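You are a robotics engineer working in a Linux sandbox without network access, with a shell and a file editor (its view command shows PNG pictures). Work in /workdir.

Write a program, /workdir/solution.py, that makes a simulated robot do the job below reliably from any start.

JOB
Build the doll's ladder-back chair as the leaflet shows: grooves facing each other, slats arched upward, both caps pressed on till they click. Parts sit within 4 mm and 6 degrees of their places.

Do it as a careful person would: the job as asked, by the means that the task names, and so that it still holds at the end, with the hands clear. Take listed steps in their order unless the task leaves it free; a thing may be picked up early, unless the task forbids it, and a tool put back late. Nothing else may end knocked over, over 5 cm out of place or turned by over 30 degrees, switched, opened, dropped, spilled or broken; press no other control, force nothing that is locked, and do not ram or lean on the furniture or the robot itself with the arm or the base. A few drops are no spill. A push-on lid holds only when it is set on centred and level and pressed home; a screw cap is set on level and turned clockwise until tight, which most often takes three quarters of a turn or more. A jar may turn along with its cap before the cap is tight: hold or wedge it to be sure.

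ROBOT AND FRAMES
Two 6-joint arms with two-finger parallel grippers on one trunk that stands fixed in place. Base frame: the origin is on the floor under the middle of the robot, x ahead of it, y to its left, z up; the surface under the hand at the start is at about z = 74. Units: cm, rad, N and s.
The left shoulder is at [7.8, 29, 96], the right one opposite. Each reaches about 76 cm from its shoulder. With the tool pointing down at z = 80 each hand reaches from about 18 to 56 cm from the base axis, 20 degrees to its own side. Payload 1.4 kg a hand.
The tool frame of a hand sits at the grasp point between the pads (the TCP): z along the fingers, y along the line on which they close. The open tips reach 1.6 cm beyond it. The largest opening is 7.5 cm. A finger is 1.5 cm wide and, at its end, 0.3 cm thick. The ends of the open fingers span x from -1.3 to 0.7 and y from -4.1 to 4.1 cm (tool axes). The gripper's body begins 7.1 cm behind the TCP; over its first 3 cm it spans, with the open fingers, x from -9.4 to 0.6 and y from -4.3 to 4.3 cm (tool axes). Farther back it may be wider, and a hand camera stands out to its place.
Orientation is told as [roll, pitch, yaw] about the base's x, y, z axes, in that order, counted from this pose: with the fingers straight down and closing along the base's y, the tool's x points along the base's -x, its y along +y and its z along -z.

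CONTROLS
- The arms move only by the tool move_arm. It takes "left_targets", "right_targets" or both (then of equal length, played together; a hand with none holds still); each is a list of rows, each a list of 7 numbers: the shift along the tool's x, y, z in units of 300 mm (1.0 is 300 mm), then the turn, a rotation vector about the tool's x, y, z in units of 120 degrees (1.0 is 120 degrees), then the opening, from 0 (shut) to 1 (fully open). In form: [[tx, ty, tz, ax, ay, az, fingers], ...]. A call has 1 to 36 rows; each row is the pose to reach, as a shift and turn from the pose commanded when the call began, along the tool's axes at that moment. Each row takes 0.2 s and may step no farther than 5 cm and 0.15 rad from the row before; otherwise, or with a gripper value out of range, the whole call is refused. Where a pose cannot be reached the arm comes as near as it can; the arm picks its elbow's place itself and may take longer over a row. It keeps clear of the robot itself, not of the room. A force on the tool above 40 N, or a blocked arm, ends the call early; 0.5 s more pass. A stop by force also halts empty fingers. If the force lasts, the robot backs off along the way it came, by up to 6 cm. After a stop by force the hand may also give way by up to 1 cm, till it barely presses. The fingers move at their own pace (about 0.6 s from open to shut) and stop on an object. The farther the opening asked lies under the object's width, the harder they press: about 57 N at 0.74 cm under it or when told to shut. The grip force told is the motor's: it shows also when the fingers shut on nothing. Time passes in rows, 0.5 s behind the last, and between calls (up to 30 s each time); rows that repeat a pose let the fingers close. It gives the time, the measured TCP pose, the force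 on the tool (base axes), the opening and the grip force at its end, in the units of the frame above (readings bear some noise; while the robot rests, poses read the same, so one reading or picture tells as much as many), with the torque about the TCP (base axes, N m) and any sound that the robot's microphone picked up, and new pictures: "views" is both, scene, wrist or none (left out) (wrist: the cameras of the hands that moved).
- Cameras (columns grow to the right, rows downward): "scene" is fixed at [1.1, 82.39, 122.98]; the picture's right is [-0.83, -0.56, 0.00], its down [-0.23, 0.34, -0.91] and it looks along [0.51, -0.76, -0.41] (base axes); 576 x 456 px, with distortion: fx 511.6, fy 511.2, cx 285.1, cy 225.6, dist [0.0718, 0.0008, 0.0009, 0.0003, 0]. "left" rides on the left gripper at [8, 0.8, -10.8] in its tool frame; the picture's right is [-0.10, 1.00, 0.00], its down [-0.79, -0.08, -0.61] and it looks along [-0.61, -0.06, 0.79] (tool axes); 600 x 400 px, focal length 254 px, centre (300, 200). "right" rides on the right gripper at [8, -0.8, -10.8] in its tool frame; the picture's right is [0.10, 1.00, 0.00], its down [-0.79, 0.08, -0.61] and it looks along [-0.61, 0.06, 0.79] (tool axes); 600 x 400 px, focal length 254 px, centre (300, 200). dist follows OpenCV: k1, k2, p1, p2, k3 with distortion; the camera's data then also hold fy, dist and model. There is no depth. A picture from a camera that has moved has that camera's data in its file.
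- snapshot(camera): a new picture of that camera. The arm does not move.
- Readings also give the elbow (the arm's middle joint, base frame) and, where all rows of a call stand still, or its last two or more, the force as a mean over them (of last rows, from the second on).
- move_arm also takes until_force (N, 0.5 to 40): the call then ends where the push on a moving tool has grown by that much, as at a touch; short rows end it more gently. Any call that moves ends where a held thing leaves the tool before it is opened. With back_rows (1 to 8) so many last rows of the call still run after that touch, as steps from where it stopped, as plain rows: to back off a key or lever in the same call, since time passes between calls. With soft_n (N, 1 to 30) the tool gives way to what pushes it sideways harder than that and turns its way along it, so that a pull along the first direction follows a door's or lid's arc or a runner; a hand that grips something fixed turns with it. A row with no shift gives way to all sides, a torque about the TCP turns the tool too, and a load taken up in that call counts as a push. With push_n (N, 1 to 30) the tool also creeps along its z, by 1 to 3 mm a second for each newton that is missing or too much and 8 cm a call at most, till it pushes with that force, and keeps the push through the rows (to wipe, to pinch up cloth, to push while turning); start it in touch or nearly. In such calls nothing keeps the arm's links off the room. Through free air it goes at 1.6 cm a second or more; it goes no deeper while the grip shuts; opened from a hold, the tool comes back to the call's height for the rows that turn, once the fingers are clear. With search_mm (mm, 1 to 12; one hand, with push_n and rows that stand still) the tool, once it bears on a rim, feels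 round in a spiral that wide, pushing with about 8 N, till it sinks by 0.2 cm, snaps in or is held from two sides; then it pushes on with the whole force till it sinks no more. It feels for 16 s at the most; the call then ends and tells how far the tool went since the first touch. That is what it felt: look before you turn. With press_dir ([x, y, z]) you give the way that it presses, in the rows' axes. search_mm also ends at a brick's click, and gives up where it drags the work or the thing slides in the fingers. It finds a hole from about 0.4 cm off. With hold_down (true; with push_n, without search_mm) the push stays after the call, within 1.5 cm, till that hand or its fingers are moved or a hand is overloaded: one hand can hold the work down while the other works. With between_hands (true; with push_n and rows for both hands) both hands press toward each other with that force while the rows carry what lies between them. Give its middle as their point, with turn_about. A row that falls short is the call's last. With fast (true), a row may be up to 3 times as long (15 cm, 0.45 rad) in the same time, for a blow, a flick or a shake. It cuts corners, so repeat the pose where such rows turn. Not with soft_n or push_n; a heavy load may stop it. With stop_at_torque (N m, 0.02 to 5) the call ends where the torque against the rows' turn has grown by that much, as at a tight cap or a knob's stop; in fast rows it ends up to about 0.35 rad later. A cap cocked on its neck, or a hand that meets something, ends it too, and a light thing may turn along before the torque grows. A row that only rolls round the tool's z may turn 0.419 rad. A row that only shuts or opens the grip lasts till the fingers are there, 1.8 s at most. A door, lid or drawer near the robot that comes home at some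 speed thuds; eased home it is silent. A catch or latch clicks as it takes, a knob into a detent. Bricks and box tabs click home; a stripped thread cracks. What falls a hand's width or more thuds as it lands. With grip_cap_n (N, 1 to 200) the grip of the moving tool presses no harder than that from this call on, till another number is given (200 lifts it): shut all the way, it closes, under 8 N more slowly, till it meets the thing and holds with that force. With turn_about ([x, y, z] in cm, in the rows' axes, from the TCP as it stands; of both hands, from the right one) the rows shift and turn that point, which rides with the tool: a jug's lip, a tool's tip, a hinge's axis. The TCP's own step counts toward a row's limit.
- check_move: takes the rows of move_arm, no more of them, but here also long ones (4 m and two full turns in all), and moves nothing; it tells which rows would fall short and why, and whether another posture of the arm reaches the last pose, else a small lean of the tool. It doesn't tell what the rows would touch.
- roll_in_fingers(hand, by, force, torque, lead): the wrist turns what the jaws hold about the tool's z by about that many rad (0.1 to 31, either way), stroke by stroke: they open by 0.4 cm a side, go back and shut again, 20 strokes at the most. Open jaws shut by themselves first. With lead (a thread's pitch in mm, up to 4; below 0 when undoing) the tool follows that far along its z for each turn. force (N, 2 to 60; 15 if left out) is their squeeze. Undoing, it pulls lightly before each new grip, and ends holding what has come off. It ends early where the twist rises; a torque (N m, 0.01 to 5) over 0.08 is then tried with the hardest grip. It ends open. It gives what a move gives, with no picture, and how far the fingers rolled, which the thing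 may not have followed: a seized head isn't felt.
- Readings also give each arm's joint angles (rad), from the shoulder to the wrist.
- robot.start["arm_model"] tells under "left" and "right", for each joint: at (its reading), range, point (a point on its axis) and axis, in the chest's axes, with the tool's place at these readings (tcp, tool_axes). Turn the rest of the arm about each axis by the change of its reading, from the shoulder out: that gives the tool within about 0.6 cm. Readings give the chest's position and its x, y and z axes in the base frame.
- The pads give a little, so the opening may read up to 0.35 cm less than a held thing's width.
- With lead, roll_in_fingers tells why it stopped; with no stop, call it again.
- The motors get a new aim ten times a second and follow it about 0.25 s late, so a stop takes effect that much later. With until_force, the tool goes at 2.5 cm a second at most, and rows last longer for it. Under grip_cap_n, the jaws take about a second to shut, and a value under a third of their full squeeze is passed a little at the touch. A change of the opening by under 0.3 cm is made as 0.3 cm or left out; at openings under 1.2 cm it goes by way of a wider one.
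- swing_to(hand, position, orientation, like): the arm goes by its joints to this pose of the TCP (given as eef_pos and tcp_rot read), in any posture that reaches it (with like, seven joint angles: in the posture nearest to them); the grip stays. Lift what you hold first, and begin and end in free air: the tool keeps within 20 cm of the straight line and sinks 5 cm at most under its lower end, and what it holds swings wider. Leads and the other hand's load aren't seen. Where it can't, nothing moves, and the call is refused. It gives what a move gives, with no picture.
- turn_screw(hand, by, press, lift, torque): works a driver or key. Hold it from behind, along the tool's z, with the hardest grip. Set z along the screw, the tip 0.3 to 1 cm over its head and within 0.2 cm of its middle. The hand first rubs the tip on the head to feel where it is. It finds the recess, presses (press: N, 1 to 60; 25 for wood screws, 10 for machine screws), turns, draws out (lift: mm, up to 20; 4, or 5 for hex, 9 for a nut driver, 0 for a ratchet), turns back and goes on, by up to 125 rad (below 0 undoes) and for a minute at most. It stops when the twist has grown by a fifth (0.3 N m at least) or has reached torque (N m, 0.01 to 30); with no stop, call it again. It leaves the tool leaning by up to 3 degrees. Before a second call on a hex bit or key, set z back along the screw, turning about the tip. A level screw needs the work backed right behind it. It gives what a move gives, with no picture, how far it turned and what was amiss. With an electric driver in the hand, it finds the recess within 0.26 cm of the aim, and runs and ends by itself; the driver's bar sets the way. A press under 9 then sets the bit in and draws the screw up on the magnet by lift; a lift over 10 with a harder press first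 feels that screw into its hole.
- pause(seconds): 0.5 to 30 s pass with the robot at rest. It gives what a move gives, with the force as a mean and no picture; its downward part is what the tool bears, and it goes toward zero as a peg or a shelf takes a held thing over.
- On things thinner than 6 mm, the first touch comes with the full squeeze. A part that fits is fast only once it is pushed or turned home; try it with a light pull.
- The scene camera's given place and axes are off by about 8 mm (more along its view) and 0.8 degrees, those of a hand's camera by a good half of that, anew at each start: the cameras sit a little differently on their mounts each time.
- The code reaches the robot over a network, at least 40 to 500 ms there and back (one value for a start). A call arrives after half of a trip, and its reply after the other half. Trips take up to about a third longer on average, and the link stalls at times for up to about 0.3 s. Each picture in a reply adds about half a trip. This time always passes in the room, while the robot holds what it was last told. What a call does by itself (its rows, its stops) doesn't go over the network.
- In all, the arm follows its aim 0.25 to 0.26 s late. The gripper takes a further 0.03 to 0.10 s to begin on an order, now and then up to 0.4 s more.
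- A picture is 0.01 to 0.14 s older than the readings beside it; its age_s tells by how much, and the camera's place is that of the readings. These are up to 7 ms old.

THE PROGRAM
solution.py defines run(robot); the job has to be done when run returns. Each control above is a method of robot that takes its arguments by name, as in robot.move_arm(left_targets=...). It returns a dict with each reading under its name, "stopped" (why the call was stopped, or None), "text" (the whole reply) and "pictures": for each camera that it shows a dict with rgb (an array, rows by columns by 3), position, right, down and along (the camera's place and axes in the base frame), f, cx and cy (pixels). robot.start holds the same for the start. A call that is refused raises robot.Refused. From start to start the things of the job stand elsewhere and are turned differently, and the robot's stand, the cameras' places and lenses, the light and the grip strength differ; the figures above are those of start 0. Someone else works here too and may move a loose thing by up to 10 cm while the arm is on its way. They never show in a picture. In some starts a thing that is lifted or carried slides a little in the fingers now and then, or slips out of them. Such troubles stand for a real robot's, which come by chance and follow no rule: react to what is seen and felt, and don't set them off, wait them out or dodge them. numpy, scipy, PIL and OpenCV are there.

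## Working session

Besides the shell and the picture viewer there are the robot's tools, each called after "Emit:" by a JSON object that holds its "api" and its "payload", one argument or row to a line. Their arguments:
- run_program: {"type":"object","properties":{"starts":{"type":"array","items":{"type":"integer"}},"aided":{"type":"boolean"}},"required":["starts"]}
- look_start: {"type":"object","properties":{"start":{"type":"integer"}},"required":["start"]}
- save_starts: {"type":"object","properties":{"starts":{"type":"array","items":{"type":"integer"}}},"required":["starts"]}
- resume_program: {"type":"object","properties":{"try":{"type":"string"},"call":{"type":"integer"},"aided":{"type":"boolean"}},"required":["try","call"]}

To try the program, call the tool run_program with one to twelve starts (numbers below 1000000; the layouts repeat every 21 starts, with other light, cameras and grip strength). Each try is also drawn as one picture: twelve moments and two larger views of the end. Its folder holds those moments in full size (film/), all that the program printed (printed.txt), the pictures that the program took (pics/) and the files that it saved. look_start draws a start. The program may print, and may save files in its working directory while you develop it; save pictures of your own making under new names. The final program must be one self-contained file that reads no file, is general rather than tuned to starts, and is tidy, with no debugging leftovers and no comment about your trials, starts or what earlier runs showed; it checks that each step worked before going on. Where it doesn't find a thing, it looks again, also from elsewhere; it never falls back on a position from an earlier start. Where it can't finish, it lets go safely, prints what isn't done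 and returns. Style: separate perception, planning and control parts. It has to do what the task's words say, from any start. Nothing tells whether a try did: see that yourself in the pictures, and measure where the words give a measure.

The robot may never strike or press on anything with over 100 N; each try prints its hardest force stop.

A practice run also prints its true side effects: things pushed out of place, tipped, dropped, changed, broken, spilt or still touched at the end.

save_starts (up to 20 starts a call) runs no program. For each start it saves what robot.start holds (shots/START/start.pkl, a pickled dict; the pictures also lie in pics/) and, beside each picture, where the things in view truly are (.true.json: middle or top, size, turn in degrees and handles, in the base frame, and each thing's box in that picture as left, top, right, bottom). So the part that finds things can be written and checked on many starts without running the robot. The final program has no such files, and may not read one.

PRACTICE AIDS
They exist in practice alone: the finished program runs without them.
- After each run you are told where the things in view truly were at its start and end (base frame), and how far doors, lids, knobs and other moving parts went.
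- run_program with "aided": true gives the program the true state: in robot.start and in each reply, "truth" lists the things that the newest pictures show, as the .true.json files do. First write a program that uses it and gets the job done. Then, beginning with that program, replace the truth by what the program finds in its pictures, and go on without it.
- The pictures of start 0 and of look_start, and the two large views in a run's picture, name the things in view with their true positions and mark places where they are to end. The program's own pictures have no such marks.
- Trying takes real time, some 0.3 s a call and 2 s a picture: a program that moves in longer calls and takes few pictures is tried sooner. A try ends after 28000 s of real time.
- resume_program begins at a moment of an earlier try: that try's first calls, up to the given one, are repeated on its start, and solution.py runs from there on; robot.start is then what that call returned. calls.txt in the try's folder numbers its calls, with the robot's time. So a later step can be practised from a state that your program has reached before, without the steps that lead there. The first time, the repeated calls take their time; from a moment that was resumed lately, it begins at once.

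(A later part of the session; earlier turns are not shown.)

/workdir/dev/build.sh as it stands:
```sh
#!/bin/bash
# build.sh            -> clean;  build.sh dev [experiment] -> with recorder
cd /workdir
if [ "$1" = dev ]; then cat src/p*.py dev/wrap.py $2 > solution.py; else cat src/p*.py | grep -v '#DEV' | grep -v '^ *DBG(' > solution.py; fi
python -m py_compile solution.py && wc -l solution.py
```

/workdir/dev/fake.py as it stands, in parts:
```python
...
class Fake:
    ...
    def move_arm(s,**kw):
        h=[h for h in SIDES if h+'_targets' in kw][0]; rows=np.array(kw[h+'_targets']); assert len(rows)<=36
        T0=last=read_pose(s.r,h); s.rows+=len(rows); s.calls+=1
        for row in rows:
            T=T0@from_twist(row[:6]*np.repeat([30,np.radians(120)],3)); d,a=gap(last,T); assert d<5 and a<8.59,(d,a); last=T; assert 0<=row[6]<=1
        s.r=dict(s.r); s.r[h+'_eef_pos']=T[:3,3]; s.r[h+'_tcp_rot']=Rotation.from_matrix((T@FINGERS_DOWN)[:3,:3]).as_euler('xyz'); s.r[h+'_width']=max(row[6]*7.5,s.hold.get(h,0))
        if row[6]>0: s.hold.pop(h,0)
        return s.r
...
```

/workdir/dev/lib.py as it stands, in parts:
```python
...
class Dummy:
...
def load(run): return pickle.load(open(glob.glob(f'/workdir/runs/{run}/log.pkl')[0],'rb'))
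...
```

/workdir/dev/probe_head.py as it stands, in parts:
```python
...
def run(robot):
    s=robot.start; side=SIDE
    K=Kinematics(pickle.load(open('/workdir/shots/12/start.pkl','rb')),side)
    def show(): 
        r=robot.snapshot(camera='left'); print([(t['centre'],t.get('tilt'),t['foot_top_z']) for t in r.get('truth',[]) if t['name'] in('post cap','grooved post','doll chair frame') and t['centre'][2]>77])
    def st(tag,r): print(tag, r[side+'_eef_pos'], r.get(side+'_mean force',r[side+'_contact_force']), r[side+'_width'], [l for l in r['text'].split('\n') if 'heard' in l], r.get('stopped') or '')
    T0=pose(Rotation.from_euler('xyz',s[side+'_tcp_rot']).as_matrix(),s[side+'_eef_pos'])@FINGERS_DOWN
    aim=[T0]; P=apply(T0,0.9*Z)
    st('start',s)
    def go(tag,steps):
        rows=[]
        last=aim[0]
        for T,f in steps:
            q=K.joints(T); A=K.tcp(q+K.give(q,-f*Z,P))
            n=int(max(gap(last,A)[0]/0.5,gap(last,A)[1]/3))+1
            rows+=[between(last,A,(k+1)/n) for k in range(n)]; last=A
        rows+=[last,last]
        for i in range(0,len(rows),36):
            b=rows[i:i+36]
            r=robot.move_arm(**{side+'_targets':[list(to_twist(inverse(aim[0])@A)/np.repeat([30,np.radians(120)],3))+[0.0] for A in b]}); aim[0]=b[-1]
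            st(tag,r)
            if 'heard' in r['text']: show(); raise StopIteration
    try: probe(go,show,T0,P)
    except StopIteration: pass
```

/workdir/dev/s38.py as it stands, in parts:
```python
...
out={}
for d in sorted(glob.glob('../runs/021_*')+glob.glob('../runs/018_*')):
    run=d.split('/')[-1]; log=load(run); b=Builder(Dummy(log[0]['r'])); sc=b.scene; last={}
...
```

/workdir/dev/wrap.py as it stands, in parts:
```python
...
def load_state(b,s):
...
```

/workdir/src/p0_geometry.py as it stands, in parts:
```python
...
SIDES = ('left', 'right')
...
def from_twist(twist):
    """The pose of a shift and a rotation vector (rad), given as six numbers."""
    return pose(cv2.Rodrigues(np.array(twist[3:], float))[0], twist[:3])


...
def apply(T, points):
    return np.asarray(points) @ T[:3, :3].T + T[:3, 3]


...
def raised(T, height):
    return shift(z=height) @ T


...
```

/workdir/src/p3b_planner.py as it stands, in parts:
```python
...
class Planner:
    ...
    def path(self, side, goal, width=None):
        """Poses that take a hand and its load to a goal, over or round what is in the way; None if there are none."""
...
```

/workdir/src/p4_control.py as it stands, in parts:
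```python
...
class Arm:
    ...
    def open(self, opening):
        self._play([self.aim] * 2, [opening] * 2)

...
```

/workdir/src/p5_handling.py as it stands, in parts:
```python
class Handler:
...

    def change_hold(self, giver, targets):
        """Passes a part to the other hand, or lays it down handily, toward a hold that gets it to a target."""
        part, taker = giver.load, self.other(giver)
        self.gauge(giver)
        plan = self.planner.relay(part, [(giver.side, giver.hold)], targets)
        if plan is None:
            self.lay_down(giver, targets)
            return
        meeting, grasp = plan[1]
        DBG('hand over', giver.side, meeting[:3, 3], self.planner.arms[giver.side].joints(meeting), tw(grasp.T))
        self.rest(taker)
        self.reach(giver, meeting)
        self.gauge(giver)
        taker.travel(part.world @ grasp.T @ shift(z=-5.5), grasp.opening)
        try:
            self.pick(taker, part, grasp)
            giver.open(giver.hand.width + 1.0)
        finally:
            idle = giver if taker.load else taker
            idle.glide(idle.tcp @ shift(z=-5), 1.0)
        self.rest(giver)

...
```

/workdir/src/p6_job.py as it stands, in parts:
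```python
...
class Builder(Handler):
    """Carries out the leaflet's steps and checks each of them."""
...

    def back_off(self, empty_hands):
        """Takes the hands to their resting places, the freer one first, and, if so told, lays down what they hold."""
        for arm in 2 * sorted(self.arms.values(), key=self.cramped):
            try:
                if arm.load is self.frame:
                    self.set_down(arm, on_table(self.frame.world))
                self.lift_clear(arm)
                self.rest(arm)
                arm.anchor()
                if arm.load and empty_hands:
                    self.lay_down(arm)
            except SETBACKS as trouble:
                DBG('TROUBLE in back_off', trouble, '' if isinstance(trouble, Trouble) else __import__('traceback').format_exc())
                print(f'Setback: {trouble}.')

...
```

Emit:
{"api": "resume_program", "payload": {
  "try": "025_start117",
  "call": 313,
  "aided": true
}}

```text
start 117: the program ran to its end; ended at 747 s after 3 calls; force stops 0; side effects: dollchair cap1 is still touched; picture: runs/033_start117/film.png
truly, at the start (base frame, cm): doll chair frame middle [55.2, -1.4, 78.2], turned 25.0 degrees; grooved post middle [52.5, 26.4, 82.6], turned -170.0 degrees; grooved post middle [53.8, -26.0, 82.6], turned 166.0 degrees; arched slat middle [37.8, 35.0, 76.6], turned -80.0 degrees; arched slat middle [44.7, 36.2, 76.6], turned -80.0 degrees; arched slat middle [51.5, 37.4, 76.6], turned -80.0 degrees; seat pad middle [45.9, -32.4, 75.7], turned -2.0 degrees; post cap middle [47.9, 23.4, 76.0], turned -14.0 degrees; post cap middle [49.0, -13.1, 75.2], turned -82.0 degrees; parts board middle [45.5, 31.3, 75.3], turned -80.0 degrees; parts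 board middle [46.6, -30.5, 75.3], turned -104.0 degrees
truly, at the end (base frame, cm): doll chair frame middle [36.1, 0.1, 78.2], turned -72.0 degrees; grooved post middle [40.8, -2.8, 88.4], turned 108.0 degrees; grooved post middle [38.2, 5.2, 88.5], turned -72.0 degrees; arched slat middle [39.5, 1.1, 93.5], turned -71.0 degrees; arched slat middle [39.5, 1.2, 89.9], turned -71.0 degrees; arched slat middle [39.5, 1.2, 86.3], turned -72.0 degrees; seat pad middle [45.9, -32.3, 75.7], turned -2.0 degrees; post cap middle [47.3, 23.4, 76.0], turned -14.0 degrees; post cap middle [38.1, 5.1, 96.9], turned 116.0 degrees; parts board middle [44.9, 31.3, 75.3], turned -80.0 degrees; leaflet middle [73.6, 0.9, 87.3], turned -90.0 degrees; parts board middle [46.5, -30.4, 75.3], turned -104.0 degrees
start [36.87, 5.08, 99.08] [-0.17, -0.24, 0.67] 1.71 [] 
[([36.1, 0.1, 78.2], 0, [74.0, 82.5]), ([40.8, -2.8, 88.4], 0, [80.6, 96.3]), ([38.3, 5.2, 88.5], 0, [80.6, 96.3]), ([38.3, 5.3, 96.9], 0, [95.6, 98.1])]
lift [36.8, 4.95, 99.18] [0.48, 0.2, -0.83] 1.71 [] 
[([36.1, 0.1, 78.2], 0, [74.0, 82.5]), ([40.8, -2.8, 88.4], 0, [80.6, 96.3]), ([38.2, 5.2, 88.5], 1, [80.6, 96.3]), ([38.1, 5.1, 96.9], 2, [95.6, 98.1])]
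```

```bash
cd /workdir; cat > tmp/pr.py <<'E'
SIDE='right'
def probe(go,show,T0,P):
    go('lift',[(raised(T0,2.2),0)]); show()
    go('lift',[(raised(T0,3.0),0)]); show()
E
cat src/p0_geometry.py src/p1b_kin.py dev/probe_head.py tmp/pr.py > solution.py; python -m py_compile solution.py
```

```text
(no output)
```

Emit:
{"api": "resume_program", "payload": {
  "try": "025_start117",
  "call": 313,
  "aided": true
}}

```text
start 117: the program ran to its end; ended at 749 s after 4 calls; force stops 0; side effects: dollchair cap1 is still touched; picture: runs/034_start117/film.png
truly, at the start (base frame, cm): doll chair frame middle [55.2, -1.4, 78.2], turned 25.0 degrees; grooved post middle [52.5, 26.4, 82.6], turned -170.0 degrees; grooved post middle [53.8, -26.0, 82.6], turned 166.0 degrees; arched slat middle [37.8, 35.0, 76.6], turned -80.0 degrees; arched slat middle [44.7, 36.2, 76.6], turned -80.0 degrees; arched slat middle [51.5, 37.4, 76.6], turned -80.0 degrees; seat pad middle [45.9, -32.4, 75.7], turned -2.0 degrees; post cap middle [47.9, 23.4, 76.0], turned -14.0 degrees; post cap middle [49.0, -13.1, 75.2], turned -82.0 degrees; parts board middle [45.5, 31.3, 75.3], turned -80.0 degrees; parts board middle [46.6, -30.5, 75.3], turned -104.0 degrees
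truly, at the end (base frame, cm): doll chair frame middle [36.1, 0.1, 78.2], turned -72.0 degrees; grooved post middle [40.8, -2.8, 88.4], turned 108.0 degrees; grooved post middle [38.2, 5.2, 88.4], turned -72.0 degrees; arched slat middle [39.5, 1.2, 93.5], turned -71.0 degrees; arched slat middle [39.5, 1.2, 89.9], turned -71.0 degrees; arched slat middle [39.5, 1.2, 86.3], turned -72.0 degrees; seat pad middle [45.9, -32.3, 75.7], turned -2.0 degrees; post cap middle [47.3, 23.4, 76.0], turned -14.0 degrees; post cap middle [38.1, 5.0, 98.3], turned 116.0 degrees; parts board middle [44.9, 31.3, 75.3], turned -80.0 degrees; leaflet middle [73.6, 0.9, 87.3], turned -90.0 degrees; parts board middle [46.5, -30.4, 75.3], turned -104.0 degrees
start [36.87, 5.08, 99.08] [-0.17, -0.24, 0.67] 1.71 [] 
lift [36.72, 4.83, 99.78] [-0.25, 0.23, -0.78] 1.71 [] 
[([36.1, 0.1, 78.2], 0, [74.0, 82.5]), ([40.8, -2.8, 88.4], 0, [80.6, 96.3]), ([38.2, 5.2, 88.5], 1, [80.6, 96.3]), ([38.0, 5.0, 97.5], 2, [96.2, 98.8])]
lift [36.76, 4.81, 100.59] [-0.51, 0.21, -0.79] 1.71 [] 
[([36.1, 0.1, 78.2], 0, [74.0, 82.5]), ([40.8, -2.8, 88.4], 0, [80.6, 96.3]), ([38.2, 5.2, 88.4], 0, [80.6, 96.3]), ([38.1, 5.0, 98.3], 2, [97.0, 99.5])]
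```

```bash
cd /workdir; python - <<'E'
s=open('dev/probe_head.py').read().replace("try: probe(go,show,T0,P)","try: probe(go,show,T0,P,robot,st)")
open('dev/probe_head.py','w').write(s)
E
cat > tmp/pr.py <<'E'
SIDE='left'
def probe(go,show,T0,P,robot,st):
    show()
    r=robot.move_arm(left_targets=[[0]*6+[w/7.5] for w in (3.45,2.95,2.45,1.95,0,0)],grip_cap_n=5); st('grip',r); show()
    go('lift',[(raised(T0,1.2),0)]); show()
E
cat src/p0_geometry.py src/p1b_kin.py dev/probe_head.py tmp/pr.py > solution.py; python -m py_compile solution.py
```

```text
(no output)
```

Emit:
{"api": "resume_program", "payload": {
  "try": "025_start117",
  "call": 335,
  "aided": true
}}

```text
start 117: the program ran to its end; ended at 810 s after 5 calls; force stops 0; side effects: dollchair cap1 is still touched; picture: runs/035_start117/film.png
truly, at the start (base frame, cm): doll chair frame middle [55.2, -1.4, 78.2], turned 25.0 degrees; grooved post middle [52.5, 26.4, 82.6], turned -170.0 degrees; grooved post middle [53.8, -26.0, 82.6], turned 166.0 degrees; arched slat middle [37.8, 35.0, 76.6], turned -80.0 degrees; arched slat middle [44.7, 36.2, 76.6], turned -80.0 degrees; arched slat middle [51.5, 37.4, 76.6], turned -80.0 degrees; seat pad middle [45.9, -32.4, 75.7], turned -2.0 degrees; post cap middle [47.9, 23.4, 76.0], turned -14.0 degrees; post cap middle [49.0, -13.1, 75.2], turned -82.0 degrees; parts board middle [45.5, 31.3, 75.3], turned -80.0 degrees; parts board middle [46.6, -30.5, 75.3], turned -104.0 degrees
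truly, at the end (base frame, cm): doll chair frame middle [36.1, 0.1, 78.3], turned -72.0 degrees; grooved post middle [40.9, -3.0, 88.5], turned 108.0 degrees; grooved post middle [38.2, 5.2, 89.3], turned -72.0 degrees; arched slat middle [39.6, 1.1, 92.8], turned -72.0 degrees; arched slat middle [39.6, 1.1, 90.2], turned -72.0 degrees; arched slat middle [39.6, 1.2, 86.8], turned -72.0 degrees; seat pad middle [45.9, -32.3, 75.7], turned -2.0 degrees; post cap middle [47.3, 23.4, 76.0], turned -14.0 degrees; post cap middle [38.2, 5.2, 97.7], turned 116.0 degrees; parts board middle [46.5, -30.4, 75.3], turned -104.0 degrees; parts board middle [44.9, 31.3, 75.3], turned -80.0 degrees; leaflet middle [73.6, 0.9, 87.3], turned -90.0 degrees
start [38.01, 5.53, 97.51] [1.6, -0.2, -0.2] 3.99 [] 
[([36.1, 0.1, 78.2], 0, [74.0, 82.5]), ([40.8, -2.8, 88.4], 0, [80.6, 96.3]), ([38.2, 5.2, 88.4], 0, [80.6, 96.3]), ([38.2, 5.2, 96.9], 0, [95.6, 98.1])]
grip [37.9, 5.52, 97.58] [0.83, -0.73, 0.51] 1.8 [] 
[([36.1, 0.1, 78.2], 0, [74.0, 82.5]), ([40.8, -2.8, 88.4], 0, [80.6, 96.3]), ([38.2, 5.2, 88.5], 0, [80.6, 96.3]), ([38.2, 5.2, 96.9], 0, [95.6, 98.1])]
lift [37.86, 5.53, 98.43] [-0.61, 0.74, -1.04] 1.8 [] 
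[([36.1, 0.1, 78.3], 0, [74.0, 82.5]), ([40.9, -3.0, 88.5], 2, [80.6, 96.3]), ([38.2, 5.2, 89.3], 0, [81.5, 97.2]), ([38.2, 5.2, 97.7], 0, [96.5, 98.9])]
```

```bash
cd /workdir; cat > tmp/pr.py <<'E'
SIDE='right'
def probe(go,show,T0,P,robot,st):
    r=robot.move_arm(right_targets=[[0]*6+[3.71/7.5]]*36); st('open',r); show()
    for k in range(2): r=robot.pause(seconds=30); st('pause',r)
    show()
    r=robot.move_arm(right_targets=[[0]*6+[w/7.5] for w in (3.45,2.95,2.45,1.95,0,0)]); st('grip',r); show()
    go('lift',[(raised(T0,2.6),0)]); show()
E
cat src/p0_geometry.py src/p1b_kin.py dev/probe_head.py tmp/pr.py > solution.py; python -m py_compile solution.py
```

```text
(no output)
```

Emit:
{"api": "resume_program", "payload": {
  "try": "025_start117",
  "call": 313,
  "aided": true
}}

```text
start 117: the program ran to its end; ended at 822 s after 9 calls; force stops 0; side effects: dollchair cap1 is still touched; dollchair frame does not stay where it was left; picture: runs/036_start117/film.png
truly, at the start (base frame, cm): doll chair frame middle [55.2, -1.4, 78.2], turned 25.0 degrees; grooved post middle [52.5, 26.4, 82.6], turned -170.0 degrees; grooved post middle [53.8, -26.0, 82.6], turned 166.0 degrees; arched slat middle [37.8, 35.0, 76.6], turned -80.0 degrees; arched slat middle [44.7, 36.2, 76.6], turned -80.0 degrees; arched slat middle [51.5, 37.4, 76.6], turned -80.0 degrees; seat pad middle [45.9, -32.4, 75.7], turned -2.0 degrees; post cap middle [47.9, 23.4, 76.0], turned -14.0 degrees; post cap middle [49.0, -13.1, 75.2], turned -82.0 degrees; parts board middle [45.5, 31.3, 75.3], turned -80.0 degrees; parts board middle [46.6, -30.5, 75.3], turned -104.0 degrees
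truly, at the end (base frame, cm): doll chair frame middle [35.2, -0.8, 78.6], turned -72.0 degrees; grooved post middle [40.0, -3.8, 88.7], turned 108.0 degrees; grooved post middle [37.5, 4.5, 88.9], turned -72.0 degrees; arched slat middle [38.9, 0.3, 93.8], turned -75.0 degrees; arched slat middle [38.8, 0.3, 90.2], turned -74.0 degrees; arched slat middle [38.7, 0.3, 86.6], turned -73.0 degrees; seat pad middle [45.9, -32.3, 75.7], turned -2.0 degrees; post cap middle [47.3, 23.4, 76.0], turned -14.0 degrees; post cap middle [37.8, 4.8, 97.3], turned 116.0 degrees; parts board middle [44.9, 31.3, 75.3], turned -80.0 degrees; leaflet middle [73.6, 0.9, 87.3], turned -90.0 degrees; parts board middle [46.5, -30.4, 75.3], turned -104.0 degrees
start [36.87, 5.08, 99.08] [-0.17, -0.24, 0.67] 1.71 [] 
open [36.84, 5.08, 99.03] [0.11, 0.1, 0.31] 3.69 ['heard: snap'] 
[([36.1, 0.1, 78.2], 0, [74.0, 82.5]), ([40.8, -2.8, 88.4], 0, [80.6, 96.3]), ([38.2, 5.2, 88.4], 0, [80.6, 96.3]), ([38.2, 5.2, 96.9], 0, [95.6, 98.1])]
pause [36.82, 4.99, 98.84] [-0.14, -0.05, 0.28] 3.69 [] 
pause [36.81, 4.97, 98.69] [-0.1, -0.16, 0.19] 3.69 [] 
[([36.1, 0.1, 78.2], 0, [74.0, 82.5]), ([40.8, -2.8, 88.4], 0, [80.6, 96.3]), ([38.2, 5.2, 88.4], 0, [80.6, 96.3]), ([38.2, 5.2, 96.9], 0, [95.6, 98.1])]
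grip [36.78, 4.98, 98.69] [-0.25, 0.28, 0.61] 1.71 [] 
[([36.1, 0.1, 78.2], 0, [74.0, 82.5]), ([40.8, -2.8, 88.4], 0, [80.6, 96.3]), ([38.2, 5.2, 88.4], 0, [80.6, 96.3]), ([38.2, 5.2, 96.9], 0, [95.6, 98.1])]
lift [36.45, 4.63, 99.21] [-0.12, 0.06, -2.04] 1.71 [] 
[([35.1, -0.8, 78.6], 1, [74.2, 82.9]), ([40.0, -3.8, 88.7], 1, [80.8, 96.5]), ([37.5, 4.5, 88.9], 3, [81.0, 96.8]), ([37.8, 4.8, 97.3], 3, [96.0, 98.6])]
```

```bash
cd /workdir; dev/build.sh; sed -n 60,448p src/p3b_planner.py
```

```text
2459 solution.py

def final_grasps_for(kind):
    """The grasps by which a part can be brought to its place."""
    return all_grasps_for(kind) if kind == 'cap' else grasps_for(kind)


def held_from_above(part):
    return tilt(part.T) > 120


def pokes_at(point):
    """The ways of setting the shut fingertips on a point of a part."""
    return [Grasp(tips_at(point, yaw, pitch), 0.0, 0.0, pitch / 30)
            for yaw in (0, 90, 180, 270) for pitch in (10, 25, 40)]


def hooks_at(point):
    """The ways of setting an open hand's rear fingertip on a point of the seat, leaning away from the back."""
    return [Grasp(shift(*point) @ turn(X, lean) @ shift(y=-3.75) @ way @ tips_at((0, 0, 0), 0, pitch), 7.2, 7.5,
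                  abs(lean - 20) / 4 + abs(pitch - 15) / 20)
            for lean in (15, 18, 21, 24) for way in EITHER_WAY for pitch in (0, 15, 30)]


class Mating:
    """A point of a held part and the opening in the chair that it has to enter.

    `attitude` is the part's turn relative to the frame; `mouth` is a point of the part `host`.
    """

    def __init__(self, part, tip, attitude, host, mouth):
        self.part, self.tip, self.attitude = part, np.array(tip, float), attitude
        self.host, self.mouth = host, mouth

    @property
    def opening(self):
        """The opening's pose, level and turned as the chair is."""
        return shift(*apply(self.host.world, self.mouth)) @ turn(Z, heading(self.host.lineage[-1].world[:3, 0]))

    @property
    def offset(self):
        return apply(inverse(self.opening) @ self.part.world, self.tip)

    def tool(self, x=0.0, y=0.0, z=0.0):
        """The pose of the tool that gives the tip this offset from the opening."""
        return self.opening @ shift(x, y, z) @ self.attitude @ shift(*-self.tip) @ inverse(self.part.T)


class Planner:
    """Chooses places, grasps, viewpoints and paths that are in reach and clear of things."""

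    ROOM_TO_WORK, ROOM_TO_PASS = 1.0, 3.0
    BEST_SITE = np.array([37.0, 1.0, TABLE_Z])
    LOOKOUTS = [(28, 26, 104, -6, 13), (30, 38, 102, 14, 0), (30, 17, 103, 5, 0), (37, 22, 103, 15, 26)]
    FOREARM = np.array([4.5] * 11 + [2.8])       # its radius at each of the points that `limbs` gives
    TRUNK = corners([9], range(-12, 13, 4), range(80, 130, 4))
    PLATFORM = np.vstack([corners([x], np.arange(-42, 43, 1.5), [z])
                          for x, z in ((16, 80), (16, 83.3), (13, 83.3), (10, 83.3))])

    def __init__(self, scene):
        self.scene = scene
        self.arms = {side: hand.arm for side, hand in scene.hands.items()}
        self.whim = 0.0         # how much chance goes into choosing a grasp, so that a failing one isn't kept up

    def slack(self, side, tcp):
        return self.arms[side].slack(self.scene.hands[side].joints_at(tcp)) - 0.05

    def limbs(self, side, tcp):
        """Points on the middle lines of an arm's column, its upper arm, and its forearm with the wrist's motor."""
        arm = self.arms[side]
        frames = arm.frames(arm.joints(tcp))
        base, shoulder, elbow, hinge, wrist = (F[:3, 3] for F in frames[:5])
        return (np.linspace(base - 13 * Z, base, 5), np.linspace(shoulder, elbow, 8),
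                np.vstack([np.linspace(elbow, hinge, 8), np.linspace(hinge, wrist, 3), apply(frames[4], 6.5 * X)]))

    def obstacles(self, side, with_other_hand=True, without=None, rises=(0,)):
        """Points on all that a hand could run into, and the extra berth that each one gets.

        The other hand counts at each of the heights `rises` over where it is.
        """
        other = self.scene.hands[other_side(side)]
        groups = [(self.TRUNK, 0.0), (self.PLATFORM, 2.2)]
        groups += [(apply(thing.world, thing.shape.skin), 0.0) for thing in self.scene.known()
                   if without not in thing.lineage
                   and (not thing.held or (with_other_hand and other.tcp in thing.lineage))]
        for rise in rises if with_other_hand else ():
            berth = 0.5 if rise else 2.0
            column, upper_arm, forearm = self.limbs(other_side(side), raised(other.tcp.world, rise))
            groups += [(apply(raised(node.world, rise), node.shape.skin), berth)
                       for node in other.fingers + [other.palm]]
            groups += [(np.vstack([column, upper_arm]), 4 + berth), (forearm, self.FOREARM - 0.3 + berth)]
        berths = np.concatenate([np.full(len(points), berth) for points, berth in groups])
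        return np.vstack([points for points, _ in groups]), berths

    def clearance(self, side, tcp, obstacles, width=None, loaded=False):
        """The room round a hand at a pose. Fingers and their load need 1 cm less, which is credited to them."""
        hand, (points, berths) = self.scene.hands[side], obstacles
        width = hand.width if width is None else width
        bodies = [(tcp, hand.palm.shape, 0.0)]
        bodies += [(tcp @ shift(y=m * width / 2), finger.shape, 1.0) for m, finger in zip((-1, 1), hand.fingers)]
        if loaded:
            bodies += [(tcp @ thing.seen_from(hand.tcp), thing.shape, 1.0) for thing in self.scene.family(hand.tcp)]
        (column, upper_arm, forearm), eye = self.limbs(side, tcp), [(tcp @ hand.mount)[:3, 3]]
        room = min(*(cdist(forearm, points) - berths).min(1) - self.FOREARM,
                   cdist(eye, column).min() - 9, cdist(eye, upper_arm).min() - 7.3)
        for T, shape, credit in bodies:
            vertices, local = apply(T, shape.vertices), apply(inverse(T), points)
            room = min(room, credit + (vertices[:, 2] - self.scene.ground(vertices)).min())
            near = np.linalg.norm(local - shape.centre, axis=1) < shape.radius + berths + 4
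            if near.any():
                room = min(room, credit + (shape.distance(local[near]) - berths[near]).min())
        return min(room, 4.0)

    def _through(self, side, stops):
        """Closely spaced poses along straight lines in joint space."""
        arm, hand, poses = self.arms[side], self.scene.hands[side], []
        joints = [hand.joints_at(stop) for stop in stops]
        joints[1:-1] = [arm.within_range(q) for q in joints[1:-1]]
        for a, b in zip(joints, joints[1:]):
            distance, angle = gap(arm.tcp(a), arm.tcp(b))
            count = int(np.ceil(max(distance / 2.2, angle / 5.5, np.abs(b - a).max() / 0.12)))
            poses += [hand.pose_at(q) for q in np.linspace(a, b, count + 1)[1:]]
        return poses or [stops[-1]]

    def path(self, side, goal, width=None):
        """Poses that take a hand and its load to a goal, over or round what is in the way; None if there are none."""
        hand, obstacles = self.scene.hands[side], self.obstacles(side)
        start, width = hand.tcp.world, max(hand.width, width or 0.0)
        ends = [(T[:3, 3], self.clearance(side, T, obstacles, width, True)) for T in (start, goal)]

        def shortfall(T):
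            near_ends = [room - 0.4 + np.linalg.norm((T[:3, 3] - at) * (0.35, 0.35, 0.1)) for at, room in ends]
            return min(self.ROOM_TO_PASS, *near_ends) - self.clearance(side, T, obstacles, width, True)

        def way_out(T, level, back):
            """Stops that lead straight up to a level and, past the first, toward the shoulder too."""
            inward, height = unit(np.r_[self.arms[side].base[:2] - T[:2, 3], 0]), max(0.0, level - T[2, 3])
            steps = np.linspace(min(height, 3) * Z, height * Z + back * inward, 2 + int(height / 7))
            return [T] + [shift(*step) @ T for step in steps]

        low, high = sorted([start[2, 3], goal[2, 3]])
        levels = [low, low + 4, low + 9, *np.arange(high, 117, 4)]
        routes = [[start, goal]] + [way_out(start, level, back) + way_out(goal, level, back)[::-1]
                                    for level in levels for back in (0, 7, 14)]
        routes.sort(key=lambda stops: sum(gap(a, b)[0] for a, b in zip(stops, stops[1:])))
        best, least = None, 1.3
        for stops in routes:
            poses, worst = self._through(side, stops), 0.0
            for T in poses:
                worst = max(worst, shortfall(T))
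                if worst >= least:
                    break
            else:
                best, least = poses, worst
                if worst == 0:
                    break
        return best

    def first_room(self, side, poses, width):
        """The number of the first of some poses at which the fingers can go to a width without touching anything."""
        obstacles, widths = self.obstacles(side), np.linspace(self.scene.hands[side].width, width, 3)
        return next((k for k, T in enumerate(poses)
                     if all(self.clearance(side, T, obstacles, w) > 2.5 for w in widths)), len(poses) - 1)

    def deepest(self, side, tcp, least, most):
        """How far, between two bounds, a hand can go straight down from a pose."""
        obstacles, depths = self.obstacles(side, False), np.linspace(least, most, 30)
        free = itertools.takewhile(lambda depth: self.clearance(side, raised(tcp, -depth), obstacles) > 1.3, depths)
        return max(free, default=least)

    def lookout(self, side, number=0):
        """Poses high over a hand's own side from which it overlooks the table; the first is its resting place."""
        x, y, z, yaw, pitch = self.LOOKOUTS[number]
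        m = 1 if side == 'left' else -1
        return tool_pose((x, m * y, z), m * yaw, pitch)

    def _out_of_view(self, side, tcp, points):
        """Which points the camera of a shut hand misses from a pose: those beside its picture or behind the hand."""
        hand, local = self.scene.hands[side], apply(inverse(tcp), points)
        x, y, depth = apply(inverse(hand.mount), local).T
        behind = [node.shape.hides(hand.mount[:3, 3], local, 0.3) for node in hand.fingers + [hand.palm]]
        return np.any(behind + [abs(x) > 1.1 * depth, abs(y) > 0.72 * depth], 0)

    def viewpoint(self, side, points, elevation, across=None):
        """A pose from which a shut hand's camera sees the points and the chair, best square to the heading `across`."""
        hand, target = self.scene.hands[side], np.mean(points, 0)
        obstacles, outward = self.obstacles(side, rises=(-5, 0, 3)), self.arms[side].outward(target)
        blockers = [node for node in self.scene.blockers() if node.parent is not hand.tcp]
        seat = apply(self.scene.frame.world, corners((-5, 0, 5), (-4, 4), [SEAT_Z]))
        bearing, dip, distance, aside, above = corners(
            outward + np.arange(-75, 76, 12.5), elevation + np.array([-12, 0, 12]),
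            range(17, 33, 3), range(-40, 41, 20), range(-22, 27, 12)).T
        eyes = target - distance[:, None] * tool_poses(bearing, 90 - dip, 0 * dip)[:, :3, 2]
        tcps = tool_poses(bearing + aside, 52 + above - dip, 0 * dip) @ shift(*-hand.mount[:3, 3])
        tcps[:, :3, 3] += eyes
        costs = distance + abs(dip - elevation) / 5 + abs(bearing + aside - outward) / 25
        costs += cdist(eyes, [hand.camera.position])[:, 0] / 20
        costs += 0 if across is None else 14 * abs(np.cos(np.radians(bearing - across)))
        costs[self.slack(side, tcps) < 0.05] = np.inf
        best, least = self.lookout(side), np.inf
        for k in np.argsort(costs):
            if costs[k] < least:
                missed = hidden(eyes[k], points, blockers) | self._out_of_view(side, tcps[k], points)
                cost = costs[k] + 30 * missed.mean() + 10 * self._out_of_view(side, tcps[k], seat).mean()
                if cost < least and self.clearance(side, tcps[k], obstacles, 0.0) > 3.0:
                    best, least = tcps[k], cost
        if across is not None: eye = (best @ hand.mount)[:3, 3]; DBG('view', side, float(least), 'far %.0f off %.0f seat %.1f' % (np.linalg.norm(eye - target), (heading(target - eye) - across) % 180 - 90, 1 - self._out_of_view(side, best, seat).mean()))  #DEV
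        return best

    def site(self, part):
        """The best free place for the chair that leaves a hand room to take a part."""
        frame, spots = self.scene.frame, corners(np.arange(32, 51), np.arange(-14, 15), [TABLE_Z])
        costs = np.linalg.norm(spots - self.BEST_SITE, axis=1) + np.maximum(0, -spots[:, 1]) / 2
        for thing in self.scene.known():
            if frame not in thing.lineage and not thing.held:
                costs += 30 * np.maximum(0, 8.5 - thing.shape.distance(apply(inverse(thing.world), spots + 0.5 * Z)))
        stances = [self.stance(spot) for spot in spots[np.argsort(costs)[:300]]]
        chair = np.vstack([apply(thing.seen_from(frame), thing.shape.skin) for thing in self.scene.family(frame)])
        holds = [] if part.held or frame in part.lineage else self.picks(part, all_grasps_for(part.kind), without=frame)
        holds = holds[::1 + len(holds) // 12]
        berths = np.full(len(chair), 1.8)
        return next((stance for stance in stances for _, side, grasp in holds
                     if self.pick_cost(side, part.world, grasp, (apply(stance, chair), berths)) < np.inf), stances[0])

    def stance(self, spot):
        """The chair's pose at a spot: turned so that each arm can set in a post and watch the other at it."""
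        return shift(*spot[:2], TABLE_Z) @ turn(Z, self.arms['left'].outward(spot) - 28)

    def strain(self, side, tcp, leeway=0.0):
        """Grows as poses near the joints' ends, lie far out or lean out of the arm's plane; infinite out of reach."""
        arm, slack = self.arms[side], np.minimum(self.slack(side, tcp), self.slack(side, raised(tcp, 5))) + leeway
        out = np.linalg.norm(tcp[..., :2, 3] - arm.base[:2], axis=-1)
        return np.where(slack > 0, 0.2 / (abs(slack) + 0.05), np.inf) + out / 15 + abs(arm.joints(tcp)[..., 4])

    def pick_cost(self, side, lies, grasp, obstacles):
        """How awkward it is to come down on a part where it lies and take it so; infinite if it can't be done."""
        tcp, rooms = lies @ grasp.lean @ grasp.T, []
        strain = self.strain(side, tcp) if tcp[2, 2] < -0.5 else np.inf
        for height in (0.3, 2.5, 5, 8) if strain < np.inf else ():
            rooms.append(self.clearance(side, raised(tcp, height), obstacles, grasp.opening))
            if rooms[-1] < self.ROOM_TO_WORK + 0.1 * (height - 0.3):
                return np.inf
        return grasp.cost + strain + sum(max(0, 2.2 - room) for room in rooms[1:]) + 3 * abs(tcp[2, 1])

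    def picks(self, part, grasps, without=None):
        """The cost, hand and grasp of each way in which an empty hand can take a part, the easiest first."""
        options = []
        for side, hand in self.scene.hands.items():
            if not self.scene.family(hand.tcp):
                obstacles = self.obstacles(side, False, without)
                options += [(self.pick_cost(side, part.world, grasp, obstacles) + whim, side, grasp)
                            for grasp, whim in zip(grasps, self.whim * self.scene.random.random(len(grasps)))]
        return sorted((option for option in options if option[0] < np.inf), key=lambda option: option[0])

    def best_place(self, side, grasp, places, leeway=0.0):
        """The cost and number of the place to which a hand most easily brings what it holds so."""
        obstacles, tcps = self.obstacles(side, False), np.reshape(places, (-1, 4, 4)) @ grasp.T
        strains = self.strain(side, tcps, leeway / 10)
        for k in np.argsort(strains):
            if strains[k] == np.inf:
                break
            if self.clearance(side, tcps[k], obstacles, grasp.width + 0.8) > self.ROOM_TO_WORK - leeway:
                return 2 * strains[k], k
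        return np.inf, None

    def useful(self, side, grasps, places):
        """Those of the grasps with which a hand gets to one of the places, each at the cost of that."""
        return [grasp._replace(cost=cost) for grasp in grasps
                if (cost := self.best_place(side, grasp, places)[0]) < np.inf]

    def transfer(self, part, grasps, places):
        """The best hand and grasp to take a part to one of the places; None if there is none."""
        best, least = None, np.inf
        for cost, side, grasp in self.picks(part, grasps):
            cost += self.best_place(side, grasp, places)[0] if cost + 4 < least else np.inf
            if cost < least:
                best, least = (side, grasp), cost
        return best

    def _room_between(self, giver, held, grasp):
        """The room between two hands on one part."""
        giving, taking = self.scene.hands[giver], self.scene.hands[other_side(giver)]
        fingers = [finger.shape.skin + m * held.width / 2 * Y for m, finger in zip((-1, 1), giving.fingers)]
        points = apply(inverse(grasp.T) @ held.T, np.vstack(fingers + [giving.palm.shape.skin]))
        rooms = [finger.shape.distance(points - m * width / 2 * Y).min()
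                 for m, finger in zip((-1, 1), taking.fingers) for width in (grasp.width, grasp.opening)]
        return min(rooms + [taking.palm.shape.distance(points).min() - 1])

    def _taking_poses(self, side, count=20000):
        """Many poses between the arms in which a hand could take a part over, and how awkward each is."""
        draws = self.scene.random.uniform((30, -25, 86, -20, 0, -100), (55, 25, 112, 110, 85, 100), (count, 6))
        poses = tool_poses(draws[:, 3] * (1 if side == 'right' else -1), draws[:, 4], draws[:, 5])
        poses[:, :3, 3] = draws[:, :3]
        over_chair = np.maximum(0, 16 - np.linalg.norm(draws[:, :2] - self.scene.frame.position[:2], axis=1))
        costs = self.strain(side, poses) + self.strain(side, poses @ shift(z=-5)) + draws[:, 2] / 8 + over_chair / 4
        return poses[costs < np.inf], costs[costs < np.inf]

    def meetings(self, giver, held, grasps):
        """Yields the giver's pose and the taker's grasp for each way of handing a part over, the easiest first."""
        taker, options = other_side(giver), []
        grasps = [grasp for grasp in grasps
                  if gap(grasp.lean, np.eye(4))[1] < 1 and self._room_between(giver, held, grasp) > 0.45]
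        if not grasps:
            return
        (takings, strains), obstacles = self._taking_poses(taker), self.obstacles(giver, False)
        for grasp in grasps:
            givings = takings @ (inverse(grasp.T) @ held.T)
            costs = np.where(givings[:, 2, 2] < 0.2, self.strain(giver, givings) + strains + grasp.cost, np.inf)
            best = [k for k in np.argsort(costs)[:150] if costs[k] < np.inf]
            options.append((costs.min(), givings[best], takings[best], grasp))
        for _, givings, takings, grasp in sorted(options, key=lambda option: option[0]):
            for giving, taking in zip(givings, takings):
                ends = ((giver, giving), (taker, taking), (taker, taking @ shift(z=-5)))
                if all(self.clearance(side, tcp, obstacles, grasp.opening, True) > 3.5 for side, tcp in ends) \
                        and cdist(self.limbs(giver, giving)[2], self.limbs(taker, taking)[2]).min() > 14:
                    yield giving, grasp
                    break

    def relay(self, part, holds, places):
        """Of some holds (hand and grasp), the first from which the fewest hand-overs lead to one of the places.

        Gives that hold and the first meeting, or None. Only posts and slats have room for two hands.
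        """
        if part.kind not in ('post', 'slat'):
            return None
        useful = {side: self.useful(side, grasps_for(part.kind), places) for side in SIDES}

        def last_meeting(side, held):
            return next(self.meetings(side, held, useful[other_side(side)]), None)

        for hold in holds:
            if meeting := last_meeting(*hold):
                return hold, meeting
        for hold in holds:
            for meeting in self.meetings(*hold, all_grasps_for(part.kind)):
                if last_meeting(other_side(hold[0]), meeting[1]):
                    return hold, meeting
        return None

    def first_hold(self, part, places):
        """The hand and grasp by which to pick up a part that is to go to one of the places; None if there is none."""
        choice = self.transfer(part, final_grasps_for(part.kind), places)
        if choice or self.scene.fitted([part]):
            return choice
        holds = [(side, grasp) for _, side, grasp in self.picks(part, all_grasps_for(part.kind))[:20]]
        plan = self.relay(part, holds, places)
        return plan[0] if plan else next(iter(holds), None)

    def resting_place(self, side, part, places):
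        """A free spot for the part in a hand, best with a pose from which it can later go straight to a place."""
        arm, obstacles, options = self.arms[side], self.obstacles(side, False), []
        spots = corners(np.arange(34, 50), np.arange(-45, 46), [TABLE_Z])
        heights = self.scene.ground(spots[:, None] + circle(part.shape.radius + 1, 0, 12))
        spots[:, 2] = heights.max(1)
        standing = obstacles[0][obstacles[0][:, 2] > TABLE_Z + BOARD_TOP + 0.1]
        room = cdist(spots[:, :2], standing[:, :2]).min(1) - part.shape.radius
        out = np.linalg.norm((spots - arm.base)[:, :2], axis=1)
        spot = spots[np.argmin(abs(out - 33) / 4 + 20 * np.ptp(heights, 1) - np.minimum(room, 10))]
        later = self.useful(side, final_grasps_for(part.kind), places)
        attitudes = [part.world] + [tool_pose((0, 0, 0), 0, pitch) @ part.T for pitch in (15, -20, -38)]
        for number, attitude in enumerate(attitudes):
            for place in turned(20, attitude):
                foot = np.r_[apply(place, part.shape.centre)[:2], apply(place, part.shape.vertices)[:, 2].min()]
                place = shift(*spot - foot) @ place
                tcp = place @ inverse(part.T)
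                ease = min([30] + [self.pick_cost(side, place, grasp, obstacles)
                                   for grasp in later if (place @ grasp.T)[2, 2] < -0.8])
                tight = max(0, 2 - self.clearance(side, raised(tcp, 1.5), obstacles, loaded=True))
                height = apply(place, part.shape.centre)[2] - spot[2]
                options.append((self.strain(side, tcp) + ease + 30 * (min(number, 1) + tight) + 15 * height, place))
        return min(options, key=lambda option: option[0])[1]

    def shove(self, part, grasps, goal):
        """The hand, grasp and turn that bring a part to a goal's spot, turned as far its way as one grasp can."""
        wanted, options = heading((goal @ inverse(part.world))[:3, 0]), []
        for cost, side, grasp in self.picks(part, grasps):
            obstacles = self.obstacles(side, False, part)
            for whole in (wanted, wanted - np.copysign(360, wanted)):
                for angle in np.linspace(whole, 0, 2 + int(abs(whole) / 15)):
                    way = [slide(part.world, goal[:3, 3], angle, share) @ grasp.T for share in (1, 0.8, 0.6, 0.4, 0.2)]
                    if all(self.strain(side, tcp) < np.inf for tcp in way):
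                        room = min(self.clearance(side, raised(tcp, 1), obstacles, grasp.opening) for tcp in way)
                        left_over, tight = abs(whole - angle), max(0, self.ROOM_TO_PASS - room)
                        if room > self.ROOM_TO_WORK:
                            total = cost + 5 * (left_over > 0) + left_over / 20 + 4 * tight
                            options.append((total, side, grasp, angle))
                            break
        if not options:
            raise Trouble(f'no hand can take the {part.kind} as it lies')
        return min(options, key=lambda option: option[0])[1:]
```

```bash
cd /workdir/dev; cat lib.py | head -40; sed -n 1,200p fake.py | cut -c1-220
```

```text
import warnings; warnings.simplefilter("ignore")
import pickle, glob, json, time, sys, os
for f in sorted(glob.glob('/workdir/src/p*.py')): exec(compile(open(f).read(),f,'exec'))
np.set_printoptions(precision=2,suppress=True,linewidth=200)
def overlay(sc,view,things=None,s=2,crop=None,blockers=None,label=''):
    im=cv2.resize(view.image[...,::-1].clip(0,255).astype(np.uint8),None,fx=s,fy=s,interpolation=cv2.INTER_CUBIC)
    for t in sc.traces([view],[t for t in sc.things if t.known] if things is None else things,blockers):
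        for u in (t.pixels+.5)*s-.5: im[int(round(u[1])),int(round(u[0]))]=(0,255,0)
    if crop is not None:
        u=(view.project(np.asarray(crop[0],float))[0]*s); r=int(crop[1]*s)
        im=cv2.getRectSubPix(im,(2*r+1,2*r+1),(float(int(np.clip(u[0],r,im.shape[1]-r-1))),float(int(np.clip(u[1],r,im.shape[0]-r-1)))))
    im=np.ascontiguousarray(im[::-1,::-1])
    if label: cv2.putText(im,label,(3,14),0,.5,(255,255,0),1)
    return im
def sheet(path,ims,cols):
    ims=list(ims); h=max(i.shape[0] for i in ims); w=max(i.shape[1] for i in ims)
    ims=[cv2.copyMakeBorder(i,0,h-i.shape[0],0,w-i.shape[1],0) for i in ims]
    while len(ims)%cols: ims.append(ims[0]*0)
    cv2.imwrite(path,np.vstack([np.hstack(ims[i:i+cols]) for i in range(0,len(ims),cols)]))
def tw(T):
    t=to_twist(T); t[3:]=np.degrees(t[3:]); return t
_src=open('/workdir/dev/wrap.py').read()
exec(_src[_src.index('def dump_state'):_src.index('class Rec')])
def DBG(*a): print(*[round(x,2) if isinstance(x,float) else x for x in a])
class Dummy:
    def __init__(s,start): s.start=start
def load(run): return pickle.load(open(glob.glob(f'/workdir/runs/{run}/log.pkl')[0],'rb'))
def at(log,i,views=True,state=None):
    """the builder as it was after call i, with the pictures that were current then"""
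    b=Builder(Dummy(log[0]['r'])); load_state(b,log[i if state is None else state]['state'])
    while views and log[i]['name']=='snapshot':
        for h,p in log[i]['r']['pictures'].items():
            if h not in b.scene.views: b.scene.see(h,p)
        i-=1
    return b
from lib import *
import lib, traceback
def truth_of(s):
    th=[]
    for f in glob.glob(f'/workdir/shots/{s}/pics/*.true.json'):
        for t in json.load(open(f))['things']:
            if not any(u['name']==t['name'] and np.linalg.norm(np.subtract(u['centre'],t['centre']))<.5 for u in th): th.append(t)
    return th
class Fake:
    def __init__(s,start): s.start=start; s.r=dict(start); s.r['stopped']=None; s.r['text']='heard: snap'; s.rows=0; s.calls=0
    def move_arm(s,**kw):
        h=[h for h in SIDES if h+'_targets' in kw][0]; rows=np.array(kw[h+'_targets']); assert len(rows)<=36
        T0=last=read_pose(s.r,h); s.rows+=len(rows); s.calls+=1
        for row in rows:
            T=T0@from_twist(row[:6]*np.repeat([30,np.radians(120)],3)); d,a=gap(last,T); assert d<5 and a<8.59,(d,a); last=T; assert 0<=row[6]<=1
        s.r=dict(s.r); s.r[h+'_eef_pos']=T[:3,3]; s.r[h+'_tcp_rot']=Rotation.from_matrix((T@FINGERS_DOWN)[:3,:3]).as_euler('xyz'); s.r[h+'_width']=max(row[6]*7.5,s.hold.get(h,0))
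        if row[6]>0: s.hold.pop(h,0)
        return s.r
    hold={}
def setup(s):
    st=pickle.load(open(f'../shots/{s}/start.pkl','rb')); R=Fake(st); R.hold={}; b=Builder(R); sc=b.scene; th=truth_of(s)
    P=lambda t: shift(*t['centre'][:2],t['foot_top_z'][0])@turn(Z,t['yaw'])
    get=lambda n: sorted([t for t in th if n in t['name']],key=lambda t:-t['centre'][1])
    for n,things in (('frame',[sc.frame]),('pad',[sc.pad]),('cap',sc.caps),('board',sc.boards)):
        for x,t in zip(things,get(n)): sc.put(x,None,P(t),spread())
    for p in sc.posts+sc.slats: p.known=True
    x,y,yaw={0: (64.32, -0.66, 5.72), 2: (70.72, 4.36, -8.7), 4: (64.71, 9.0, -3.07), 6: (64.97, 4.76, -5.63), 8: (64.16, 4.24, 0.85), 10: (70.43, -10.29, 2.01), 12: (64.45, 0.82, 0.57), 14: (64.11, 1.4, -0.49), 16: (65.
    for x in sc.things:
        if not x.known: print('  no truth for',x.kind); sc.put(x,None,shift(29,47,74),spread())
    b.gauge=lambda a:0; b.look=lambda *a,**k: set(); sc.calibrate=lambda:0; sc.lies_otherwise=lambda p:False; sc.report=['aaa99']; sc.choose=lambda t,o:(sc.put(t,*o[0]) or 1,0)
    for a in b.arms.values():
        def grip(w,a=a,g=a.grip): R.hold[a.side]=w-.08; return g(w)
        a.grip=grip
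    return b,R
if __name__=='__main__':
    v='-v' in sys.argv; lib.SKEW=float(os.environ.get('SKEW',20))
    for s in [int(a) for a in sys.argv[1:] if a!='-v']:
        b,R=setup(s); notes=[]
        lib.DBG=(lambda *a: print(*a)) if v else (lambda *a: notes.append(a[0][:4]+':'+a[1][0]) if a[0] in('post','slat','cap','pad','shove') else notes.append('%.1f'%a[1]) if a[0]=='slid' else notes.append('<%s>'%a[3].r
        lib.Builder=lambda r: b; t=time.time()
        try: run(R); res='ok'
        except Exception as e: res=repr(e)+' '+' '.join(x.name for x in traceback.extract_tb(e.__traceback__)[2:])
        lib.Builder=Builder
        print(s,res,'cpu %.0f rows %d calls %d'%(time.time()-t,R.rows,R.calls),*notes,flush=True)
```

```bash
cd /workdir; grep -H 'slipped' runs/0[12]*/dbg.txt | cut -c1-100; grep -l slipped runs/025*/printed.txt
```

```text
runs/013_start5/dbg.txt:[312] TROUBLE the cap has slipped out
runs/015_start31/dbg.txt:[469] TROUBLE the slat has slipped out
runs/018_start36/dbg.txt:[13] TROUBLE the frame has slipped out
runs/018_start41/dbg.txt:[16] TROUBLE the frame has slipped out
runs/021_start47/dbg.txt:[173] TROUBLE the slat has slipped out
runs/021_start47/dbg.txt:[404] TROUBLE the cap has slipped out
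runs/021_start48/dbg.txt:[805] TROUBLE the cap has slipped out
runs/021_start57/dbg.txt:[203] TROUBLE the slat has slipped out
runs/023_start65/dbg.txt:[217] TROUBLE the slat has slipped out 
runs/023_start65/dbg.txt:[238] TROUBLE the slat has slipped out 
runs/025_start114/printed.txt
runs/025_start117/printed.txt
runs/025_start118/printed.txt
```

```bash
cd /workdir/dev; cat > risk.py <<'E'
from lib import *
import collections
def hazard(p): return 0.5*np.exp(-(p[0]-25)/(1+0.3*(p[2]-74)))
def report(rows):
    acc=collections.defaultdict(list)
    for key,p in rows: acc[key].append(p)
    tot=sum(hazard(p) for _,p in rows)
    print('rows',len(rows),'mean hazard %.3f'%(tot/len(rows)))
    for k,v in sorted(acc.items(),key=lambda kv:-sum(map(hazard,kv[1])))[:14]:
        v=np.array(v); print('%-42s n %5d share %.2f  x min %.0f p10 %.0f med %.0f  z med %.0f p90 %.0f'%(k,len(v),sum(map(hazard,v))/tot,v[:,0].min(),np.percentile(v[:,0],10),np.median(v[:,0]),np.median(v[:,2]),np.percentile(v[:,2],90)))
if __name__=='__main__':
    rows=[]
    for run in sorted(glob.glob('../runs/'+sys.argv[1])):
        log=load(os.path.basename(run)); b=Builder(Dummy(log[0]['r']))
        for i in range(2,len(log)):
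            if log[i]['name']!='move_arm' or not log[i-1]['state']: continue
            load_state(b,log[i-1]['state']); h=[h for h in SIDES if h+'_targets' in log[i]['kw']][0]; a=b.arms[h]
            if a.load and a.load.kind!='frame':
                st=[s for s in log[i]['stack'] if s in('change_hold','offer','engage','pick','reach','lay_down','settle','back_off')]
                for row in log[i]['kw'][h+'_targets']:
                    T=a.aim@from_twist(np.array(row[:6])*np.repeat([30,np.radians(120)],3))
                    rows.append((a.load.kind+':'+'/'.join(st),apply(T@a.load.T,a.load.shape.centre)))
    report(rows)
E
export OMP_NUM_THREADS=1 OPENBLAS_NUM_THREADS=1; python risk.py '023_*'
```

```text
rows 12524 mean hazard 0.056
post:engage                                n  2309 share 0.16  x min 38 p10 38 med 39  z med 91 p90 92
slat:offer/reach                           n  1360 share 0.10  x min 29 p10 37 med 43  z med 94 p90 101
cap:                                       n   840 share 0.10  x min 33 p10 35 med 38  z med 94 p90 97
slat:offer/settle                          n   581 share 0.07  x min 39 p10 40 med 40  z med 99 p90 100
slat:                                      n   688 share 0.07  x min 39 p10 39 med 40  z med 96 p90 97
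slat:engage                                n   538 share 0.06  x min 39 p10 40 med 40  z med 98 p90 98
pad:offer/reach                            n   479 share 0.06  x min 25 p10 31 med 35  z med 87 p90 91
post:engage/settle                         n   771 share 0.06  x min 38 p10 38 med 39  z med 92 p90 92
cap:offer/settle                           n   390 share 0.05  x min 38 p10 38 med 40  z med 99 p90 100
cap:offer/reach                            n   581 share 0.05  x min 28 p10 36 med 42  z med 94 p90 102
slat:engage/settle                         n   358 share 0.04  x min 39 p10 40 med 40  z med 99 p90 99
post:offer/reach                           n   619 share 0.03  x min 28 p10 40 med 47  z med 94 p90 99
cap:engage/settle                          n   262 share 0.03  x min 38 p10 38 med 40  z med 98 p90 99
post:offer/settle                          n   433 share 0.03  x min 38 p10 39 med 40  z med 92 p90 94
```

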